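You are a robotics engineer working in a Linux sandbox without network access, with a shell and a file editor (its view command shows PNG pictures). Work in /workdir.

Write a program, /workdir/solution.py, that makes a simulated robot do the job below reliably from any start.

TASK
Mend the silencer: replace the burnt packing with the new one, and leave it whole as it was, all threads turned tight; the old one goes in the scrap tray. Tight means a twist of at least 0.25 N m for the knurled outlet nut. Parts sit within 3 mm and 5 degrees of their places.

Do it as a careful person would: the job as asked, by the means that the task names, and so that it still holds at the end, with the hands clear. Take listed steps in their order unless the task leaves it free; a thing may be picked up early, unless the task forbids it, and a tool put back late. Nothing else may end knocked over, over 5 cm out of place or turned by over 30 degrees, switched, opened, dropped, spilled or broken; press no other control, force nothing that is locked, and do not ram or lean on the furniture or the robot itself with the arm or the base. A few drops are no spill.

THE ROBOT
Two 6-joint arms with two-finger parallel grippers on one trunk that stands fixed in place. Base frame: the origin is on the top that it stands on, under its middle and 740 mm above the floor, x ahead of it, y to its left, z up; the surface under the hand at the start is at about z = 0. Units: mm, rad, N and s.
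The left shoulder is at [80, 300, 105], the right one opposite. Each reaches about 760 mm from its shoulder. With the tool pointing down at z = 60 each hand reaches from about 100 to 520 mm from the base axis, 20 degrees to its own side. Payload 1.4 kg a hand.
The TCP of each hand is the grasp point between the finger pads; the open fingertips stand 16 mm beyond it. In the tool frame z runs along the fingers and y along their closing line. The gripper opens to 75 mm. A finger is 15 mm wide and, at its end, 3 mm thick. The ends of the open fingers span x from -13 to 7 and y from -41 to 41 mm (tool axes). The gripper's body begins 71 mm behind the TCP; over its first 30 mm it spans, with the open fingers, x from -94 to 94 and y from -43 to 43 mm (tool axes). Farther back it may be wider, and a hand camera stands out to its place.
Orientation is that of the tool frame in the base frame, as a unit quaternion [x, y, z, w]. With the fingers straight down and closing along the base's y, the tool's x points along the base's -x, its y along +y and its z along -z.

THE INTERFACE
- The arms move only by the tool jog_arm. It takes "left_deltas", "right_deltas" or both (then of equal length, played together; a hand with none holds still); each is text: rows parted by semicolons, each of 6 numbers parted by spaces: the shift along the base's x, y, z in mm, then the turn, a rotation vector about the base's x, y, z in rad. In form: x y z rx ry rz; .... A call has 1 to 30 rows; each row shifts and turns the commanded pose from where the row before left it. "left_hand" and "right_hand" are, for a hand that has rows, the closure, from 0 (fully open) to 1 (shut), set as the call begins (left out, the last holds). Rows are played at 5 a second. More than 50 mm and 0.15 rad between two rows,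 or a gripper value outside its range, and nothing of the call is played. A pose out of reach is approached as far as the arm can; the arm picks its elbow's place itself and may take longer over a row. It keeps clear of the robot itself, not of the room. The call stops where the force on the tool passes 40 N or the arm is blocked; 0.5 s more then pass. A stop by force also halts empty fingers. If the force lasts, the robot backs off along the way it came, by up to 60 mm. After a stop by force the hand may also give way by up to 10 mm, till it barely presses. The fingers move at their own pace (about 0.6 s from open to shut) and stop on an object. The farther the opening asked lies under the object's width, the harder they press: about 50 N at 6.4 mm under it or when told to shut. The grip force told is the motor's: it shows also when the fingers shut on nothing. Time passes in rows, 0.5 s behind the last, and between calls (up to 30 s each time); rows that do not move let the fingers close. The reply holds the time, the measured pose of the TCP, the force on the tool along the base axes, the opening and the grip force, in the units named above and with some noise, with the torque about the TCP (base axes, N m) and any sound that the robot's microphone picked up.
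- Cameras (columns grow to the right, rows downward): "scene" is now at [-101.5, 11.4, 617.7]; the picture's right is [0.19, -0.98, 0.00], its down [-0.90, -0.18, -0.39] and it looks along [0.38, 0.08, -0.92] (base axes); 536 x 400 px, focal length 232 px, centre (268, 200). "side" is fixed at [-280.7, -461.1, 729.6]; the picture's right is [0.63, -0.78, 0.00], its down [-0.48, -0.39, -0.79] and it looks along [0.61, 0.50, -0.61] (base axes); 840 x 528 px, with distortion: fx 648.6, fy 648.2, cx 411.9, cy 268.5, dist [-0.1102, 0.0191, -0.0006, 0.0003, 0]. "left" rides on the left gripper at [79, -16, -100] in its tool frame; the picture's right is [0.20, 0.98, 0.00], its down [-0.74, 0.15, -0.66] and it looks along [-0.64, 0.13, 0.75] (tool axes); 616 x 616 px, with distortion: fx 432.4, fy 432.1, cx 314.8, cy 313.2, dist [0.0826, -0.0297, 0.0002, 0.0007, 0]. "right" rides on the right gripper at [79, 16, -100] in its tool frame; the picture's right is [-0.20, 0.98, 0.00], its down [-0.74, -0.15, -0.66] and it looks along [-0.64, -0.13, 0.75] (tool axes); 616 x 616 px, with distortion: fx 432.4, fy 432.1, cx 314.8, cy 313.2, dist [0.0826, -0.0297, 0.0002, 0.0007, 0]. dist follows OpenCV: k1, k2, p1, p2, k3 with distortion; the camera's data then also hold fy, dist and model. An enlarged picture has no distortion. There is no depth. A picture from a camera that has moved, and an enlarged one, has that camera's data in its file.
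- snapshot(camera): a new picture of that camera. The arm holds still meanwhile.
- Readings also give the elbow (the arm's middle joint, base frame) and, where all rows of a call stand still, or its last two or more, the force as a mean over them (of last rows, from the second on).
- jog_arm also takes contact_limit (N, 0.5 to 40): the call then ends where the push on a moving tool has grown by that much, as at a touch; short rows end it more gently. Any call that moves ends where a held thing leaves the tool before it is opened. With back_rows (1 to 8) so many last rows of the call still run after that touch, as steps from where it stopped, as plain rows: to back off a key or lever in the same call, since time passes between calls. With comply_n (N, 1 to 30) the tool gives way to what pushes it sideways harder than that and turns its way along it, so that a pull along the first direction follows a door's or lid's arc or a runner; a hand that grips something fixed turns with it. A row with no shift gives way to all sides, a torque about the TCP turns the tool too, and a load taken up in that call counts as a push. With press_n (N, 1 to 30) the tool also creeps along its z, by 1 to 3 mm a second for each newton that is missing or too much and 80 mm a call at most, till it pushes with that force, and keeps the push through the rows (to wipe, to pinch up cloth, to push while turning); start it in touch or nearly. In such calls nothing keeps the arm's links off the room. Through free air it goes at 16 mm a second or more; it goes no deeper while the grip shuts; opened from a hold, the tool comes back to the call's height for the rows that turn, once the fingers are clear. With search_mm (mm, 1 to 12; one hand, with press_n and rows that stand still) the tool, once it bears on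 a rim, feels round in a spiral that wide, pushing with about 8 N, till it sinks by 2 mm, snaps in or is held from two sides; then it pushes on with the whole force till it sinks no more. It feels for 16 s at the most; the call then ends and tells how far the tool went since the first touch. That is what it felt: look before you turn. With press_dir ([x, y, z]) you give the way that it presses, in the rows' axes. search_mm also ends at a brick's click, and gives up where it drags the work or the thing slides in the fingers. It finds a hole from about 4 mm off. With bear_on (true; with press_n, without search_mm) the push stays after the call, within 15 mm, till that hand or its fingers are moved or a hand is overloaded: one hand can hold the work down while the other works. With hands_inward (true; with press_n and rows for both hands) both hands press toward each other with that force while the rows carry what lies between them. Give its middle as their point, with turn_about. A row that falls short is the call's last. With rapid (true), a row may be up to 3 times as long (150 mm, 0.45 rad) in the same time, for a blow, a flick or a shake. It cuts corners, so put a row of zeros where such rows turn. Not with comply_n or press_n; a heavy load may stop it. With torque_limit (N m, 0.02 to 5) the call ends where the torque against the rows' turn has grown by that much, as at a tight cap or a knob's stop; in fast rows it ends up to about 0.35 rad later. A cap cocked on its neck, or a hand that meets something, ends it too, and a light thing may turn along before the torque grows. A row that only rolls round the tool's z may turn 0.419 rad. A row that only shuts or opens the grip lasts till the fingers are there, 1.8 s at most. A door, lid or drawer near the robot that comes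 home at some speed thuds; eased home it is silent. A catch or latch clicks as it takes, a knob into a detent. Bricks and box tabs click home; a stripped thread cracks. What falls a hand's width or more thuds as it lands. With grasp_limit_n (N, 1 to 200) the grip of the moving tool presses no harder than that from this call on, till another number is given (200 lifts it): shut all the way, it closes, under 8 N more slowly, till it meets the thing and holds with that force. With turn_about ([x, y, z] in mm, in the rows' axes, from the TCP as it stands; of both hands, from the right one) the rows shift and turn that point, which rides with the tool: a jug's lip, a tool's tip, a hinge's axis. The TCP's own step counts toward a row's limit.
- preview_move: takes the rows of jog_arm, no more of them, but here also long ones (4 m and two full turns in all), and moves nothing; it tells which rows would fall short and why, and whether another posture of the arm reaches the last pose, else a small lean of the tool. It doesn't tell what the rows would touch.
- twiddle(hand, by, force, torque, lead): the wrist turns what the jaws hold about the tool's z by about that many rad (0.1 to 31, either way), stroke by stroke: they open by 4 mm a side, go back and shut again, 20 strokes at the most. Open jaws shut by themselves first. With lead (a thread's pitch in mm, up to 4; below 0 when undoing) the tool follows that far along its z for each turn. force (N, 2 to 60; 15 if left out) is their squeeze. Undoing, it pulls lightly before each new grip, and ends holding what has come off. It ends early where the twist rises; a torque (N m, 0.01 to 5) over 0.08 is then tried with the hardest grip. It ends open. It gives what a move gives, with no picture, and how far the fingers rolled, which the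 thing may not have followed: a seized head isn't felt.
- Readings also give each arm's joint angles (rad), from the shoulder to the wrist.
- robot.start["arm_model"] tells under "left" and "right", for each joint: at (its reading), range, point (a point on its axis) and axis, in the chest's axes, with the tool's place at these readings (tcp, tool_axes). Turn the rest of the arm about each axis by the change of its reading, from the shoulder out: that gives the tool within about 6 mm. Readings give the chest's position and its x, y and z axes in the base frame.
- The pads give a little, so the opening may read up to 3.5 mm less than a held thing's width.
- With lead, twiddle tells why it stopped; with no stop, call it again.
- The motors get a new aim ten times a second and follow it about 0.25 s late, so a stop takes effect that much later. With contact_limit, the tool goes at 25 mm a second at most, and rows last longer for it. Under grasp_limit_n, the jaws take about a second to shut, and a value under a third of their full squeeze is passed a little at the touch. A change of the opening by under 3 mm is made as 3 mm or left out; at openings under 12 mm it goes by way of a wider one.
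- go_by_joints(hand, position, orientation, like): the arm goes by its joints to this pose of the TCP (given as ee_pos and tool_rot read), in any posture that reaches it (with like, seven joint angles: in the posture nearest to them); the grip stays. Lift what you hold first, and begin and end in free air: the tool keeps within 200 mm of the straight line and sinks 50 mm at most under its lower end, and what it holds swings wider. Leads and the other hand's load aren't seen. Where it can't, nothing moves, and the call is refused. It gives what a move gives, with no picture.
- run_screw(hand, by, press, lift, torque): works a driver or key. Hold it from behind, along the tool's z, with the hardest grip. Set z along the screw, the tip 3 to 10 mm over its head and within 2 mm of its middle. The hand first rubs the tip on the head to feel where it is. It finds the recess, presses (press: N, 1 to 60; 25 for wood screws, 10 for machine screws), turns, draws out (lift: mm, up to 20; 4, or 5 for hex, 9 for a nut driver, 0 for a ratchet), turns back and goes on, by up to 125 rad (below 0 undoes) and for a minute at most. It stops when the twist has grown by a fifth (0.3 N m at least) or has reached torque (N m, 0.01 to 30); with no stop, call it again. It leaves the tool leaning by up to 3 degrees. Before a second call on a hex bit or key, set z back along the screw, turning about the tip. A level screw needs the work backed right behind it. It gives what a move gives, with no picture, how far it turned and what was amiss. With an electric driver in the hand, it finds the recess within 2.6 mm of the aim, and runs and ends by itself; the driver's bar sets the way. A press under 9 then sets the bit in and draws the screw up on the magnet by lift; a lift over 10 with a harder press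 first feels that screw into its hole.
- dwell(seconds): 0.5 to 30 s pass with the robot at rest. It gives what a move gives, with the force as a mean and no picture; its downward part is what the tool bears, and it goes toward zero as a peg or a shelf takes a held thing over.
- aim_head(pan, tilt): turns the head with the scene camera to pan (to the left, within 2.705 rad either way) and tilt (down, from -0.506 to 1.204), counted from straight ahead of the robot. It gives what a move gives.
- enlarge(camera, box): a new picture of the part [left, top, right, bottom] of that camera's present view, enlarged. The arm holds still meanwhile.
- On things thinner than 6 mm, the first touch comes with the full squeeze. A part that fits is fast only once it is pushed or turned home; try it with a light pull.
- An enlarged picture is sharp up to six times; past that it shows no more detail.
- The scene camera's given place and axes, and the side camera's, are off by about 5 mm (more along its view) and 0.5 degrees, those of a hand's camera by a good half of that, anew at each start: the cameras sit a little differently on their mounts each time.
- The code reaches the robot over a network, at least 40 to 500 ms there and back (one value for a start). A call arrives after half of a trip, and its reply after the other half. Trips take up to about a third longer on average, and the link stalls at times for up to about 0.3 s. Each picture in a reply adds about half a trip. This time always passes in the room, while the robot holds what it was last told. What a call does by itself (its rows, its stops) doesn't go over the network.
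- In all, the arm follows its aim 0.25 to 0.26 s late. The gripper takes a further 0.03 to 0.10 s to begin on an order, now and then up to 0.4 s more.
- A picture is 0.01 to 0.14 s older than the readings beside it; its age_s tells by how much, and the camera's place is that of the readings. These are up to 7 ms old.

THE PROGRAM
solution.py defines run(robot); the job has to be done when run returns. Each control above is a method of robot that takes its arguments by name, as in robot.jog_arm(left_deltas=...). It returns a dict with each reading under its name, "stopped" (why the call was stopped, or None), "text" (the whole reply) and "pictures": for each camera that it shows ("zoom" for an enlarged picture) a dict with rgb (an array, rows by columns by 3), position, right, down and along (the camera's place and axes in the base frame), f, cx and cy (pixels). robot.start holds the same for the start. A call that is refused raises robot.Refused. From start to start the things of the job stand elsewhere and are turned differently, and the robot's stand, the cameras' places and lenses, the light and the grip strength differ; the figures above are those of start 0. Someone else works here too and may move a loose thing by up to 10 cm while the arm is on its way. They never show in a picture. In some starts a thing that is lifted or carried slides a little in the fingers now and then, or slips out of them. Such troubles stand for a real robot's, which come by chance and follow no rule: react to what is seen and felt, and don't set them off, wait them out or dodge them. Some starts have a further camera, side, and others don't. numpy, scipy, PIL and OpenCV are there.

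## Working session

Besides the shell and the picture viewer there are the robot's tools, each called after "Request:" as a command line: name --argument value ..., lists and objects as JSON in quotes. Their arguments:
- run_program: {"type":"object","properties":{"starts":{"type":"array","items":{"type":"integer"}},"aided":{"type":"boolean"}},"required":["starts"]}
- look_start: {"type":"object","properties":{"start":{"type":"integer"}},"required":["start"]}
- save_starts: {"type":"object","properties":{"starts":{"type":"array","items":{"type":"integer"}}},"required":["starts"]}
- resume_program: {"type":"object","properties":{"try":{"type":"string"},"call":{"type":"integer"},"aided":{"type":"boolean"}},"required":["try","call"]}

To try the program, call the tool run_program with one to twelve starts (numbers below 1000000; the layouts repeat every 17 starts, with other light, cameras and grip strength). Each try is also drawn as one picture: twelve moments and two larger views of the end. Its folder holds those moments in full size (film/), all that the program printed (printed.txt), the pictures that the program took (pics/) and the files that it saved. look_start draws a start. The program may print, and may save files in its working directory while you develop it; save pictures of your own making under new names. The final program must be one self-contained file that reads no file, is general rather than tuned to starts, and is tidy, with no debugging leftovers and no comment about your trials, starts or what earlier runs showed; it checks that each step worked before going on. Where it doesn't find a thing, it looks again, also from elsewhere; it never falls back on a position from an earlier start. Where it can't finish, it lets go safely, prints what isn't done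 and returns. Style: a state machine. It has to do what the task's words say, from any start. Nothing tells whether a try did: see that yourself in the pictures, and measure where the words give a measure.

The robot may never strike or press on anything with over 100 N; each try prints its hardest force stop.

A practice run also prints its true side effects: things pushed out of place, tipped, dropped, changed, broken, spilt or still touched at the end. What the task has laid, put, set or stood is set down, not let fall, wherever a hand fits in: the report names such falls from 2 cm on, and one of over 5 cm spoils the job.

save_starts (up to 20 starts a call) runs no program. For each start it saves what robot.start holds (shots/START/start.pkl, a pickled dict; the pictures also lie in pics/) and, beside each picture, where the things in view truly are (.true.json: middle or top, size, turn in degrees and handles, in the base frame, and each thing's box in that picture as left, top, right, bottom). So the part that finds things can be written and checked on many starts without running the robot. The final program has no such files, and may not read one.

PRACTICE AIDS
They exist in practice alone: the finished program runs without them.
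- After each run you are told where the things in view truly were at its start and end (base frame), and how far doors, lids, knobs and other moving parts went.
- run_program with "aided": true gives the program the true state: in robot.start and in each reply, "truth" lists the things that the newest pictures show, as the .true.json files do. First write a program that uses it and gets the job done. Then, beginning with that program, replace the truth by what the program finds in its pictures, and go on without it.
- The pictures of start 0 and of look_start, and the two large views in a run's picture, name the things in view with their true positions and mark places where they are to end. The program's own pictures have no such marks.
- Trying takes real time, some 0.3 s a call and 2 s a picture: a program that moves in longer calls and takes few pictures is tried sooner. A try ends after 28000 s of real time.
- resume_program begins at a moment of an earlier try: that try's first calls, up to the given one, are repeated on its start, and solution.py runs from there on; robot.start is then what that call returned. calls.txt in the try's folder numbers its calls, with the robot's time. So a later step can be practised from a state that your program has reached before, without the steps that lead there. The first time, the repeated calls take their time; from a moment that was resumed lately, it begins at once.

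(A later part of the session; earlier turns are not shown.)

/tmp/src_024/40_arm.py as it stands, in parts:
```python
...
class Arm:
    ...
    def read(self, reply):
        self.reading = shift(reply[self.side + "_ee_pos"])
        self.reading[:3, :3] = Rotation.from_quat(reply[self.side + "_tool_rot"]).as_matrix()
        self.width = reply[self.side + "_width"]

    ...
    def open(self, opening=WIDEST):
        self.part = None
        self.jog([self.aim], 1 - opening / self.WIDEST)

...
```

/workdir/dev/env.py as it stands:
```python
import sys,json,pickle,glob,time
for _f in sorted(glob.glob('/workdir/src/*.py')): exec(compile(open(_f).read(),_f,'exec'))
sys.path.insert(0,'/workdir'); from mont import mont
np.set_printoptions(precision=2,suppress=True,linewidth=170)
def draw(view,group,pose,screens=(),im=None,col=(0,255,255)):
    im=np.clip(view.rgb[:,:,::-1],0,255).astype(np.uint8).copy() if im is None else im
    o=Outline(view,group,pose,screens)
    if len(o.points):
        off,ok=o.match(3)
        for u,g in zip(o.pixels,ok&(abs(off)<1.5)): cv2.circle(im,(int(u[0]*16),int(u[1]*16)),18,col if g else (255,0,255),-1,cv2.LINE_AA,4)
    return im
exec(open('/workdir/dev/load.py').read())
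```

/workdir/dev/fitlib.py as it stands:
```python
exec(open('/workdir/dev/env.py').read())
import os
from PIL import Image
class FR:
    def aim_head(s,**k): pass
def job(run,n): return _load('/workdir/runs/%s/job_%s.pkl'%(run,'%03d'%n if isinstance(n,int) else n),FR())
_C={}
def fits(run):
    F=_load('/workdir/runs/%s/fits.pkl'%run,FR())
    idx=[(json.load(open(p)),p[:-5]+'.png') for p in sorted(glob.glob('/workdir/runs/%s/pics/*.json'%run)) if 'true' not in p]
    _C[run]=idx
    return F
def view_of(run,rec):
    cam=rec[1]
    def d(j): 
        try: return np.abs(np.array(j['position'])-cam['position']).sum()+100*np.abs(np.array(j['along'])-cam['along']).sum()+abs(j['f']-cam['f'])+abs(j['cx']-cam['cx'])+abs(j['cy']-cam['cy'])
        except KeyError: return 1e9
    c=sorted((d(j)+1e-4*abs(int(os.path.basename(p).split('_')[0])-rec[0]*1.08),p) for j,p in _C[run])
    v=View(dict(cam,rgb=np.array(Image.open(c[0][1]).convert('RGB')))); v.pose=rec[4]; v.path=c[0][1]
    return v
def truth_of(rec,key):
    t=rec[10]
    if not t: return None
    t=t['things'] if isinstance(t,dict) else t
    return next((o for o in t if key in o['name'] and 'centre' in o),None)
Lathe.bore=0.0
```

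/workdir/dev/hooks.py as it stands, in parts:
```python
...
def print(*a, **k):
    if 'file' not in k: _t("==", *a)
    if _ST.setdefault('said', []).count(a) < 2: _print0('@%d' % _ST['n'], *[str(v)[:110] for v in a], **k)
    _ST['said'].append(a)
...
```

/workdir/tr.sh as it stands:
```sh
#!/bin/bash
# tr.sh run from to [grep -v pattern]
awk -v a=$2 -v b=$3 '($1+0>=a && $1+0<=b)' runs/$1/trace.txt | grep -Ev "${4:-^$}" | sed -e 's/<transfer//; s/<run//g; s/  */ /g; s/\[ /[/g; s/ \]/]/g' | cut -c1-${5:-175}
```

```bash
cd /workdir && ./tr.sh 028_start56 246 300 "share|fit Fix" 210 | head -60; echo ---; ./tr.sh 028_start53 133 146 "fit Fix" 200 | head -30
```

```text
246 522.5 r shut<close_on<pick_up n2 d [0. 0. 0.] c1.00 {'grasp_limit_n': 30} p [315.4 -445.9 62.8] lag [-0.3 0.2 -0.7 -0.1 0. 0.1] F [-0.9 -0.4 1.3] Tz 0.04 w 57.3 
247 524.0 r _follow<reach<lift n3 d [-0.1 0. 14.2] p [309.1 -442. 66.6] lag [6.1 -3.8 9.4 -1. -1.9 0.1] F [-0.8 0.1 -2.1] Tz 0.02 w 57.3 
248 525.5 r _follow<reach<lift n3 d [6.4 -4. 10.1] p [314.4 -445.6 76.7] lag [7.1 -4.1 9.4 -1.2 -2.3 0.3] F [-1. 0.5 -3.3] Tz -0.02 w 57.3 
249 525.5 fit can measure_grip<look<lift s0.89 n167 at [314.5 -446.6 57.6] tilt 2.3 d [0.3 0.4 0.7 0. 0.1 -0.] 
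250 528.0 r _follow<reach<lift n4 d [0.2 0. 20.] p [315.4 -447.1 96.8] lag [6.4 -2.7 9.1 -1.3 -2. 0.4] F [0.2 0.6 -2.2] Tz -0.04 w 57.3 
250 528.0 == DROP at [315.3 -447.8 78.2]
251 529.3 r _follow<reach<lift n1 d [0. 0. 0.] c0.12 p [319.9 -449.5 104.] lag [1.8 -0.2 2. -0.1 -0.5 0.2] F [-0.4 0.8 -0.5] Tz 0.00 w 66.3 
252 530.8 r _follow<reach<lift n3 d [0. 0. 0.] p [319.9 -449.5 104.1] lag [1.8 -0.2 1.9 -0.1 -0.5 0.2] F [0.2 0.2 -0.7] Tz -0.02 w 66.3 
253 532.4 r _follow<reach<lift n1 d [0. 0. 0.] c1.00 p [320.6 -449.6 104.9] lag [1.1 -0.1 1.1 -0.2 -0.3 0.2] F [0.1 0.3 0.3] Tz -0.04 w 55.1 
253 532.4 == Setback: the right arm stopped: the held thing left the tool.
253 532.4 == recover can fixture 
254 533.5 r recover n1 d [0. 0. 0.] p [320.6 -449.6 104.9] lag [0. 0. 0. 0. 0. 0.] F [-1. 0. 0.1] Tz -0.02 w 55.1 
254 533.5 == deliver can fixture 
255 540.3 r _follow<travel<put n29 d [-32. 395.4 100.5] p [292.2 -51. 204.8] lag [-0.2 1.2 -0.3 -0. 0.1 -0.1] F [-0.1 0.4 -1.2] Tz 0.00 w 55.1 
256 540.3 fit can measure_grip<look<put s0.04 n167 at [291.4 -52.4 183.5] tilt 0.6 d [-0.8 -0.8 -2.4 0.6 -0.1 0.] 
256 540.3 fit can measure_grip<look<put s0.16 n152 at [289.7 -54.2 169.2] tilt 7.1 d [-2.5 -2.7 -16.7 5.6 -4.1 0.] 
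256 540.3 fit can measure_grip<look<put s0.15 n104 at [274.4 -74. 228.2] tilt 36.9 d 
256 540.3 == Setback: the can is not seen in the hand.
256 540.3 == recover can fixture 
257 543.3 r recover n1 d [0. 0. 0.] p [292.2 -51.1 204.8] lag [-0.2 1.3 -0.3 -0. 0.1 -0.1] F [-0.9 -0.9 -0.7] Tz -0.04 w 55.1 
257 543.3 == deliver can fixture 
258 546.1 r _follow<travel<put n9 d [-0.2 0.7 -1.2] p [291.2 -50. 203.7] lag [0.5 1.7 0.6 0.2 0.1 -0.2] F [-1.4 -1.7 -2.5] Tz 0.12 w 55.1 
259 546.1 fit can measure_grip<look<put s0.15 n164 at [291.6 -50.4 181.5] tilt 1.0 d [-0. 0.4 -3.3 -0.1 -1. -0.] 
259 546.1 fit can measure_grip<look<put s0.19 n137 at [276.7 -61.1 168.2] tilt 7.1 d [-15. -10.3 -16.7 3.9 -6.2 0.] 
259 546.1 fit can measure_grip<look<put s0.18 n139 at [289.8 -52.1 217.5] tilt 31.5 d 
259 546.1 == Setback: the can is not seen in the hand.
259 546.1 == recover can fixture 
260 549.1 r recover n1 d [0. 0. 0.] p [291.6 -50.3 203.7] lag [0.1 2. 0.6 0.2 0. -0.1] F [-0.3 -0.7 -0.1] Tz 0.03 w 55.1 
260 549.1 == deliver can fixture 
261 555.9 r _follow<travel<put n28 d [23.8 -387.7 -103.4] p [319.7 -438.9 109.2] lag [-8. -2.8 -10.1 -0.6 2.4 -1.] F [-0.5 2.7 3.5] Tz -0.02 w 55.1 
262 555.9 fit can measure_grip<look<put s0.10 n164 at [320.2 -438.3 88.7] tilt 3.6 d [-0.9 0.8 -1.4 0.6 -0.9 0.] 
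262 555.9 fit can measure_grip<look<put s0.16 n154 at [321.1 -438.5 74.4] tilt 12.4 d [-0. 0.6 -15.7 -2.1 -9.9 -0.3] 
262 555.9 fit can measure_grip<look<put s0.15 n125 at [321.5 -440. 127.2] tilt 19.9 d 
262 555.9 == Setback: the can is not seen in the hand.
262 555.9 == recover can table 
263 558.8 r recover n1 d [0. 0. 0.] p [319.7 -438.8 109.1] lag [-8. -2.9 -10. -0.6 2.4 -1.] F [1.8 1.9 3.3] Tz -0.03 w 55.1 
263 558.8 == deliver can table 
264 562.7 r _follow<travel<put n14 d [-9.3 -5.1 -12.9] p [316.7 -454.5 105.6] lag [-13.2 8.4 -16.8 2.5 4. -0.3] F [0.2 -1.6 2.6] Tz 0.06 w 55.1 
265 562.7 fit can measure_grip<look<put s0.12 n166 at [317.4 -456.4 87.] tilt 2.4 d [-0.6 -0.1 0.6 0.5 1.3 -0.] 
265 562.7 fit can measure_grip<look<put s0.29 n137 at [315. -451.2 64.1] tilt 3.4 d [-2.9 5.1 -22.3 -0.1 -0.1 0.] 
265 562.7 fit can measure_grip<look<put s0.28 n130 at [316.2 -452.7 56.9] tilt 1.8 d 
265 562.7 == Setback: the can is not seen in the hand.
265 562.7 == recover can table 
266 565.7 r recover n1 d [0. 0. 0.] p [316.7 -454.5 105.6] lag [-13.2 8.4 -16.8 2.5 4. -0.3] F [0.6 -1.4 3.6] Tz 0.07 w 55.1 
266 565.7 == deliver can table 
267 570.9 r _follow<travel<put n21 d [-3.4 11.8 -2.5] p [316.8 -446.8 102.3] lag [-18.6 11.4 -20.5 3.5 5.8 -0.9] F [1. 0.7 4.9] Tz -0.06 w 55.2 
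268 570.9 fit can measure_grip<look<put s0.14 n158 at [317.7 -448.6 85.] tilt 2.1 d [0.2 -1.2 1.5 -1.1 2. -0.] 
268 570.9 fit can measure_grip<look<put s0.33 n133 at [311.1 -448.7 59.2] tilt 1.4 d [-6.5 -1.2 -24.3 -0.2 1.2 -0.] 
268 570.9 fit can measure_grip<look<put s0.34 n132 at [311.1 -448.8 56.5] tilt 1.2 d 
268 570.9 == Setback: the can is not seen in the hand.
268 570.9 == recover can table 
269 573.8 r recover n1 d [0. 0. 0.] p [316.8 -446.8 102.3] lag [-18.6 11.4 -20.5 3.5 5.8 -0.9] F [1. 1.5 4.4] Tz -0.03 w 55.2 
269 573.8 == deliver can table 
270 577.9 r _follow<travel<put n15 d [-14.1 7.9 -8.] p [316.3 -446.6 102.9] lag [-30.2 19.5 -26.4 5.3 8.2 -1.] F [2.6 -1.6 5.8] Tz 0.06 w 55.2 
271 582.0 r _follow<travel<put n16 d [5.6 -5.2 -0.2] p [305.1 -443.3 104.5] lag [-11.4 11.2 -26.5 4.7 3.8 0.4] F [-5.5 0.6 10.1] Tz 0.05 w 55.2 
272 582.0 fit can measure_grip<look<put s0.19 n165 at [305.2 -446.5 86.4] tilt 1.9 d [0.6 -0.8 1.1 -0.5 -0.6 0.] 
272 582.0 fit can measure_grip<look<put s0.35 n135 at [301. -438.4 63.6] tilt 2.9 d [-3.5 7.3 -21.7 0.3 0.9 -0.] 
272 582.0 fit can measure_grip<look<put s0.27 n131 at [301.4 -440.8 53.9] tilt 11.6 d 
272 582.0 == Setback: the can is not seen in the hand.
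272 582.0 == recover can table 
---
133 320.8 r _follow<reach<lift n1 d [0. 0. 0.] c0.12 p [284.8 -52.4 133.3] lag [1.4 2.2 7.2 1. -0.7 -0.1] F [0. 0.7 -1.5] Tz -0.02 w 66.2 
134 322.2 r _follow<reach<lift n3 d [0. 0. 0.] p [284.9 -52.4 133.4] lag [1.3 2.2 7.1 1.1 -0.7 -0.1] F [0.2 0.8 -1.6] Tz -0.05 w 66.2 
135 325.0 r _follow<reach<lift n1 d [0. 0. 0.] c1.00 p [287.1 -50.9 140.3] lag [-0.9 0.7 0.1 0.4 0.5 -0.] F [1. 0.3 0.2] Tz 0.01 w 22.1 
135 325.0 == Setback: the right arm stopped: the held thing left the tool.
135 325.0 == recover can table 
136 326.1 r recover n1 d [0. 0. 0.] p [287.2 -51. 140.3] lag [-0.1 0.1 0. -0. -0.1 -0.1] F [0.9 0.2 0.6] Tz -0.02 w 22.1 
137 327.4 r open<recover n1 d [0. 0. 0.] c0.00 p [286.7 -50.9 139.8] lag [0.4 0. 0.5 -0.1 -0.2 -0.1] F [0.2 -0.2 -1.2] Tz -0.01 w 75.0 
138 329.7 r _follow<back_off<recover n7 d [-31.4 -37.8 48.6] p [254.3 -89. 187.3] lag [0.8 -0.4 1.9 0. -0.6 0.2] F [-1.3 0.6 -0.5] Tz -0.02 w 75.0 
138 329.7 == survey can table 
139 334.9 r _follow<travel<rest n22 d [-77.7 -409.8 38.5] p [178.2 -483.9 229.2] lag [1.2 -1.2 1.2 -0.4 0.5 0.2] F [0.3 2.2 -4.9] Tz -0.06 w 75.0 
141 334.9 fit Tra recognise<confirm<keep_track s0.86 n64 at [296.9 210. -2.7] tilt 3.0 d [-0.6 1.3 -2.2 0.7 2.6 0.6] tray[300, 210, 18]/0
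141 334.9 share dark 1.00
142 334.9 fit new recognise<confirm<keep_track s0.88 n96 at [254.5 -217.1 24.] tilt 90.0 d [0.7 -0.3 -0.9 0. -0. -0.] new[258, -215, 25]/90
142 334.9 share white 1.00
143 334.9 fit can recognise<find_on_core<keep_track s0.90 n157 at [285.2 -51.4 60.3] tilt 0.2 d can[290, -50, 59]/0 cap[290, -50, 106]/0
143 334.9 share teal 0.00
144 334.9 fit can recognise<find<keep_track s0.24 n212 at [562.9 234. 28.9] tilt 89.8 d can[290, -50, 59]/0 cap[290, -50, 106]/0
145 334.9 fit nut recognise<confirm<keep_track s0.95 n84 at [329.9 -399.6 8.2] tilt 1.5 d [-1.4 -0. 0.7 -0.9 -0.4 -0.] nut[334, -397, 9]/0
145 334.9 share orange 0.90
146 344.4 l _follow<travel<views n4 d [0.8 -37.6 -49.9] p [178. 450. 185.9] lag [0.3 -1.3 -1.1 -0.6 0.3 -0.3] F [2.1 1.9 3.2] Tz 0.06 w 75.0 
```

```bash
cd /workdir && ./tr.sh 028_start61 226 233 "share|fit Fix" 200; echo ---; ./tr.sh 028_start58 296 306 "share|fit Fix" 200; echo ---; ./tr.sh 028_start62 191 198 "share|fit Fix" 300; echo; ./tr.sh 028_start52 203 229 "share|fit Fix|measure_grip" 230
```

```text
226 518.9 r _follow<reach<steer n1 d [-2.3 1.4 -1.5] p [284.9 6.2 174.7] lag [-1.6 1.7 -1. -0.1 -0.1 0.2] F [0.2 -1.9 -0.7] Tz 0.02 w 49.5 
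227 518.9 fit new measure_grip<look<steer s0.88 n96 at [284.9 6.8 169.3] tilt 0.2 d [0. -0. -0. 0. -0. 0.] 
228 522.4 r _follow<sink<pass_gate n8 d [-0.3 0.3 -12.] p [285.2 5.8 165.6] lag [-1.7 2.2 -3.9 -0. 0.6 0.3] F [0. -0.2 1.1] Tz -0.01 w 49.5 
229 522.4 fit new measure_grip<look<sink s0.89 n95 at [285.2 6.7 160.3] tilt 0.4 d [-0.3 0. 0. 0.1 0.6 -0.] 
230 528.9 r _follow<reach<steer n22 d [2.1 0.2 -94.4] p [286.6 5.1 70.2] lag [-1.2 2.1 -2.8 0.2 0.1 -0.1] F [-1.1 0.2 0.5] Tz 0.02 w 49.5 
231 528.9 fit new measure_grip<look<steer s0.44 n95 at [286.2 5.9 65.2] tilt 1.0 d [-0.2 0.1 0.3 0.1 0.4 -0.] 
231 528.9 fit new measure_grip<look<steer s0.50 n103 at [284.9 5.8 65.4] tilt 3.4 d [-1.5 -0.1 0.6 0. 2.8 -0.] 
231 528.9 fit new measure_grip<look<steer s0.39 n97 at [293.6 4.2 64.4] tilt 14.2 d 
231 528.9 == Setback: the new packing is not seen in the hand.
231 528.9 == recover new packing fixture 
232 531.6 r recover n1 d [0. 0. 0.] p [286.7 5.1 70.1] lag [-1.3 2.1 -2.7 0.3 0. -0.] F [-0.6 -1.3 0.8] Tz -0.01 w 49.5 
232 531.6 == deliver new packing fixture 
233 536.7 r _follow<reach<clear_core n20 d [-0.3 -1.1 110.8] p [287.2 5.3 175.4] lag [-1.9 1.8 2.6 0.8 -0.2 -0.1] F [0.4 0.6 -1.] Tz 0.04 w 49.5 
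---
296 523.3 l _follow<reach<steer n23 d [0. -3.4 -95.3] p [292.8 -102.1 76.6] lag [-0.3 -2.1 -1.1 0. -0.5 -0.] F [-0.5 -0.6 2.] Tz 0.01 w 48.8 
297 523.3 fit new measure_grip<look<steer s0.51 n95 at [289.5 -104.1 69.] tilt 0.6 d [-0.3 0.1 0.9 -0.1 -0.5 -0.] new[290, -101, 66]/0
297 523.3 fit new measure_grip<look<steer s0.47 n96 at [289.8 -103.8 69.2] tilt 1.1 d [0.1 0.3 1.1 0.3 -1. 0.] new[290, -101, 66]/0
297 523.3 fit new measure_grip<look<steer s0.35 n102 at [305.1 -101.6 73.7] tilt 30.9 d new[290, -101, 66]/0
298 526.7 l _follow<sink<set_down n9 d [0.4 -0.3 -12.] p [292.1 -102.4 69.5] lag [0.8 -2. -6. -0.1 -0. -0.1] F [-0.8 0.3 1.6] Tz -0.02 w 48.8 
299 526.7 fit new measure_grip<look<sink s0.47 n95 at [289.6 -103.8 61.9] tilt 0.5 d [-0. -0. 0. -0.1 -0. -0.] new[290, -101, 59]/1
299 526.7 fit new measure_grip<look<sink s0.38 n99 at [290.4 -103.7 61.7] tilt 2.1 d [0.7 0. -0.1 -0. -1.6 -0.] new[290, -101, 59]/1
299 526.7 fit new measure_grip<look<sink s0.32 n100 at [305.5 -101.2 66.3] tilt 31.6 d new[290, -101, 59]/1
300 530.5 l _follow<sink<set_down n10 d [0.1 -0.1 -6.1] p [292.5 -102. 69.] lag [0.5 -2.4 -11.6 0.2 0.5 0.1] F [-2.4 1.7 3.5] Tz -0.02 w 48.8 
301 530.5 fit new measure_grip<look<sink s0.47 n98 at [290.1 -103.7 61.5] tilt 0.8 d [-0. -0.2 0. -0.3 0.7 -0.] new[291, -101, 59]/0
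301 530.5 fit new measure_grip<look<sink s0.43 n100 at [290.4 -103.3 61.8] tilt 2.3 d [0.3 0.2 0.4 0.1 -1.4 -0.] new[291, -101, 59]/0
301 530.5 fit new measure_grip<look<sink s0.31 n98 at [303.7 -101.2 63.6] tilt 25.5 d new[291, -101, 59]/0
302 535.8 l _follow<sink<set_down n17 d [-0.1 -0.1 -8.] p [292.4 -102.1 68.8] lag [0.5 -2.1 -19.5 0.2 1.8 -0.1] F [-2.8 4.6 4.9] Tz -0.02 w 48.8 
303 535.8 fit new measure_grip<look<sink s0.45 n96 at [290.4 -103.1 61.5] tilt 2.5 d [0.5 0.3 0.2 0.3 -0.2 0.] new[291, -101, 59]/1
303 535.8 fit new measure_grip<look<sink s0.47 n99 at [292. -102.8 61.1] tilt 5.1 d [2.1 0.6 -0.2 0.9 -2.8 0.] new[291, -101, 59]/1
303 535.8 fit new measure_grip<look<sink s0.44 n89 at [294.8 -103.5 87.2] tilt 7.5 d new[291, -101, 59]/1
303 535.8 == Setback: the new packing is not seen in the hand.
303 535.8 == recover new packing fixture 
304 537.5 l recover n1 d [0. 0. 0.] p [292.4 -102.1 68.9] lag [0.5 -2.1 -19.6 0.2 1.8 -0.1] F [-1.2 4.4 4.3] Tz -0.04 w 48.8 
304 537.5 == deliver new packing fixture 
304 537.5 == Setback: the new packing cannot be put down the way it is held.
304 537.5 == recover new packing fixture 
305 538.4 l recover n1 d [0. 0. 0.] p [292.4 -102.1 68.9] lag [0.5 -2.1 -19.6 0.2 1.8 -0.1] F [-2.1 4.9 5.2] Tz -0.06 w 48.8 
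305 538.4 == deliver new packing fixture 
306 543.3 l _follow<reach<clear_core n21 d [-0.5 2.7 115.1] p [293.3 -103.4 158.7] lag [-0.5 -0.5 5. -0.7 -0.1 -0.1] F [0.3 0.5 -1.4] Tz 0.00 w 48.8 
---
191 389.5 r _follow<travel<reach_for n18 d [-111.4 355.1 -137.9] p [75.7 -118.9 94.8] lag [-1. 0.2 -1.5 0.1 0.4 -0.1] F [0.7 -0.1 0.5] Tz 0.01 w 69.0 
192 389.5 fit new sight<reach_for<pick_up s0.81 n67 at [21.1 -101.4 25.9] tilt 90.4 d [-2.7 1.3 0.3 0.2 0.5 0.4] new[31, -109, 25]/90
193 391.4 r _follow<reach<reach_for n3 d [-10.9 0.3 -13.5] p [64.1 -118.2 81.3] lag [-0.4 -0. -1.5 -0.1 0.1 0.2] F [-0.9 -0.4 0.8] Tz 0.01 w 69.0 
194 391.4 fit new sight<reach_for<pick_up s0.78 n76 at [21.3 -101.1 26.2] tilt 90.6 d [0.2 0.3 0.3 0. 0.1 -0.] new[31, -109, 25]/90
195 393.7 r _follow<reach<reach_for n5 d [-14.2 5.3 -34.2] p [48.6 -112.4 46.9] lag [0.5 -0. -0.6 -0.1 0.2 -0.1] F [0. -0.4 -1.2] Tz 0.00 w 69.0 
196 393.7 fit new sight<reach_for<pick_up s0.76 n76 at [20.6 -100.2 25.2] tilt 90.2 d [-0.7 0.9 -1. -0.1 -0.3 -0.3] new[31, -109, 25]/90
197 395.7 r _follow<reach<reach_for n3 d [-9.6 3.9 -23.] p [42.5 -108.3 26.6] lag [0. 0. 0. 0. 0. 0.] F [-0.3 -0.7 1.2] Tz -0.02 w 69.0 !! ["right hand out of reach, approached as far as the arm can: row 3 (row 3: the arm would meet the robot's body; short by 3.0 mm and 0.0 rad)"]
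197 395.7 == Setback: the right arm stopped: right hand out of reach, approached as far as the arm can.
197 395.7 == recover new packing fixture 
198 396.8 r open<recover n1 d [0. 0. 0.] c0.00 p [41.6 -108.1 26.1] lag [0.9 -0.1 0.4 0.2 -0.2 -0.2] F [0.8 1.1 -0.3] Tz 0.01 w 75.0 

205 444.3 fit Tra has_moved<put<deliver s0.23 n13 at [297.7 101. 0.3] tilt 0.4 d [-0.4 -0. -0.1 0. 0. -0.] tray[300, 110, 18]/0
206 444.3 fit Tra recognise<find<put s0.39 n41 at [295. -7. -0.1] tilt 0.1 d tray[300, 110, 18]/0
206 444.3 == Setback: the scrap tray is not where it was.
206 444.3 == recover burnt packing tray 
207 449.1 l recover n1 d [0. 0. 0.] p [299.1 99.5 100.2] lag [0.7 -0.4 1.5 -0.1 -0.2 0.] F [-0.6 0. -0.1] Tz -0.03 w 48.7 
207 449.1 == deliver burnt packing tray 
208 453.5 l _follow<travel<put n17 d [34.6 129.6 -18.5] p [339.5 230.4 76.3] lag [0.7 0.7 0.9 0.3 -0.1 0.2] F [-3.3 3.8 0.1] Tz -0.06 w 48.7 
210 456.6 l _follow<reach<steer n7 d [-0. 1.8 -28.4] p [339.7 231.6 50.2] lag [0.4 1.4 -1.2 0.6 0.1 -0.1] F [0. 0.3 2.6] Tz 0.05 w 48.7 
212 459.7 l _follow<sink<set_down n8 d [0.1 0. -11.1] p [341.8 231.6 50.6] lag [-1.8 1.4 -12.7 -0.7 0.1 0.8] F [-1.4 -1.7 8.5] Tz 0.21 w 48.7 
214 464.8 l _follow<sink<set_down n17 d [0. 0.1 -6.3] p [343.4 231.4 51.4] lag [-3.7 1.6 -19.5 -1.7 0.1 1.7] F [0.9 -4.4 11.3] Tz 0.35 w 48.7 
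216 471.2 l _follow<sink<set_down n25 d [0.2 0. -8.4] p [345.9 230.8 52.7] lag [-6.5 2.1 -28.8 -3.7 0.7 2.9] F [-0.5 -5. 16.4] Tz 0.37 w 48.7 
217 471.2 == Setback: the burnt packing does not come down to its place.
217 471.2 == recover burnt packing table 
218 473.0 l recover n1 d [0. 0. 0.] p [345.9 230.8 52.7] lag [-6.5 2.1 -28.8 -3.7 0.8 2.8] F [-0.5 -4.9 16.2] Tz 0.32 w 48.7 
218 473.0 == deliver burnt packing table 
219 482.5 l _follow<travel<put n30 d [20.9 0. 49.9] p [363.2 238.2 75.2] lag [0.1 0.4 1. -0.2 -0.3 -0.] F [1. -0.4 -0.7] Tz -0.06 w 48.7 
220 489.4 l _follow<travel<put n30 d [-28. -12.4 -20.3] p [333.9 233.9 48.5] lag [0.5 -0.1 1. -0.4 -0.3 0.3] F [2.4 -0.5 -0.5] Tz -0.01 w 48.7 
221 494.3 l _follow<travel<put n20 d [25.7 -7.4 52.4] p [353.5 227.2 96.4] lag [1.2 -1. 1.9 -0.4 -0.5 0.2] F [-4.6 -1.4 -2.7] Tz -0.04 w 48.7 
222 499.2 l _follow<travel<put n20 d [-16.5 11.3 -49.2] p [333. 234.7 46.3] lag [-0.1 -0.2 1. -0.5 0. 0.1] F [-0.5 0.6 -0.2] Tz -0.01 w 48.7 
224 506.2 l _follow<sink<set_down n27 d [-0.1 0.1 -39.8] p [334.8 235.2 45.7] lag [-2.7 -1.6 -38. 4.8 3.3 -1.] F [-11.8 2.7 24.5] Tz 1.36 w 48.7 
226 508.2 l open<let_go<put n1 d [0. 0. 0.] c0.08 p [331.3 232.3 52.1] lag [0. 0. 0. 0. 0. 0.] F [-6.4 0.4 9.] Tz 0.70 w 68.6 !! ['stops so far: 1, the hardest at 41 N', 'stopped in row 1 (left hand): the force on the tool passed 
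227 510.2 l _follow<back_off<let_go n6 d [-11.3 49.7 37.] p [320. 283.3 80.8] lag [-1.9 -0.6 5.9 -1.6 0.3 0.2] F [-0.7 -1.6 0.6] Tz -0.01 w 59.6 !! ['stops so far: 1, the hardest at 41 N']
228 510.2 fit old sight<let_go<put s0.41 n100 at [335.2 224.9 37.2] tilt 8.0 d [0.7 -8.3 -2.3 0.9 0.1 0.9] burnt[340, 229, 35]/0
228 510.2 == Setback: the burnt packing is not where it was.
228 510.2 == recover burnt packing table 
229 512.5 l open<recover n1 d [0. 0. 0.] c0.00 p [320.1 283.7 80.8] lag [-2. -1. 5.9 -1.6 0.3 0.2] F [-0.3 -0.5 0.4] Tz 0.00 w 74.5 !! ['stops so far: 1, the hardest at 41 N']
```

```bash
cd /workdir && grep "fit nut" runs/028_start62/trace.txt | awk '$1>345 && $1<915' | sed -e 's/  */ /g' | awk '{k=$5; s=substr($6,2)+0; if (s>0.5 || k ~ /sight/) print}' | cut -c1-170 | head -24; R=runs/028_start61; ls $R/o33[0-9].jpg $R/o35[0-9].jpg $R/o11[0-9].jpg | tr '\n' ' '; python3 - <<'E'
exec(open('/workdir/dev/fitlib.py').read())
J=job('028_start61',132); print(J.scene.arms[0].chain.limits.T)
E
```

```text
353 591.1 fit nut recognise<find<keep_track s0.56 n91 at [204.2 87.6 8.3] tilt 0.3 d nut[209, 81, 12]/170
355 591.1 fit nut recognise<find<keep_track s0.54 n82 at [520.3 114.9 20.1] tilt 90.0 d nut[209, 81, 12]/170
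361 598.5 fit nut recognise<find<keep_track s0.55 n91 at [204.2 87.7 8.3] tilt 0.2 d nut[209, 81, 12]/170
370 610.2 fit nut recognise<find<keep_track s0.55 n91 at [204.2 87.6 8.3] tilt 0.3 d nut[209, 81, 12]/170
385 632.5 fit nut recognise<find<keep_track s0.57 n91 at [204.2 87.6 8.3] tilt 0.3 d nut[209, 81, 12]/170
387 632.5 fit nut recognise<find<keep_track s0.52 n82 at [520.6 114.9 20.2] tilt 90.1 d nut[209, 81, 12]/170
394 646.2 fit nut recognise<find<keep_track s0.54 n91 at [204.2 87.8 8.3] tilt 0.2 d nut[209, 81, 12]/170
403 657.5 fit nut recognise<find<keep_track s0.55 n91 at [204.2 87.6 8.3] tilt 0.2 d nut[209, 81, 12]/170
413 674.1 fit nut recognise<find<keep_track s0.52 n91 at [204.2 87.7 8.3] tilt 0.1 d nut[209, 81, 12]/170
421 682.5 fit nut recognise<find<keep_track s0.53 n91 at [204.2 87.7 8.3] tilt 0.3 d nut[209, 81, 12]/170
430 695.7 fit nut recognise<find<keep_track s0.56 n91 at [204.2 87.6 8.3] tilt 0.3 d nut[209, 81, 12]/170
431 695.7 fit nut recognise<find<keep_track s0.53 n83 at [520.6 114.9 20.2] tilt 90.0 d nut[209, 81, 12]/170
445 718.5 fit nut recognise<find<keep_track s0.53 n91 at [204.1 87.7 8.3] tilt 0.3 d nut[209, 81, 12]/170
447 718.5 fit nut recognise<find<keep_track s0.54 n82 at [521.5 115.1 20.3] tilt 90.2 d nut[209, 81, 12]/170
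454 731.5 fit nut recognise<find<keep_track s0.56 n91 at [204.2 87.7 8.3] tilt 0.1 d nut[209, 81, 12]/170
456 731.5 fit nut recognise<find<keep_track s0.52 n85 at [521. 115.8 20.4] tilt 90.2 d nut[209, 81, 12]/170
457 731.5 fit nut recognise<find<keep_track s0.54 n82 at [520.5 114.9 20.1] tilt 90.0 d nut[209, 81, 12]/170
464 744.4 fit nut recognise<find<keep_track s0.55 n91 at [204.1 87.7 8.3] tilt 0.2 d nut[209, 81, 12]/170
466 744.4 fit nut recognise<find<keep_track s0.51 n86 at [521.3 115.8 20.1] tilt 90.0 d nut[209, 81, 12]/170
473 759.3 fit nut recognise<find<keep_track s0.51 n91 at [204.1 87.7 8.3] tilt 0.2 d nut[209, 81, 12]/170
481 767.2 fit nut recognise<find<keep_track s0.55 n91 at [204.2 87.6 8.3] tilt 0.2 d nut[209, 81, 12]/170
483 767.2 fit nut recognise<find<keep_track s0.51 n85 at [534.3 118.9 8.2] tilt 0.1 d nut[209, 81, 12]/170
490 780.8 fit nut recognise<find<keep_track s0.57 n90 at [204.2 87.5 8.3] tilt 0.4 d nut[209, 81, 12]/170
505 803.5 fit nut recognise<find<keep_track s0.55 n91 at [204.2 87.7 8.3] tilt 0.2 d nut[209, 81, 12]/170
runs/028_start61/o110.jpg runs/028_start61/o116.jpg runs/028_start61/o330.jpg runs/028_start61/o332.jpg runs/028_start61/o334.jpg runs/028_start61/o338.jpg runs/028_start61/o350.jpg runs/028_start61/o353.jpg runs/028_start61/o356.jpg runs/028_start61/o357.jpg [[-3.02 -1.54 -0.21 -1.3  -1.54 -2.06]
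 [ 2.58  2.06  2.81  1.78  1.54  2.06]]
```

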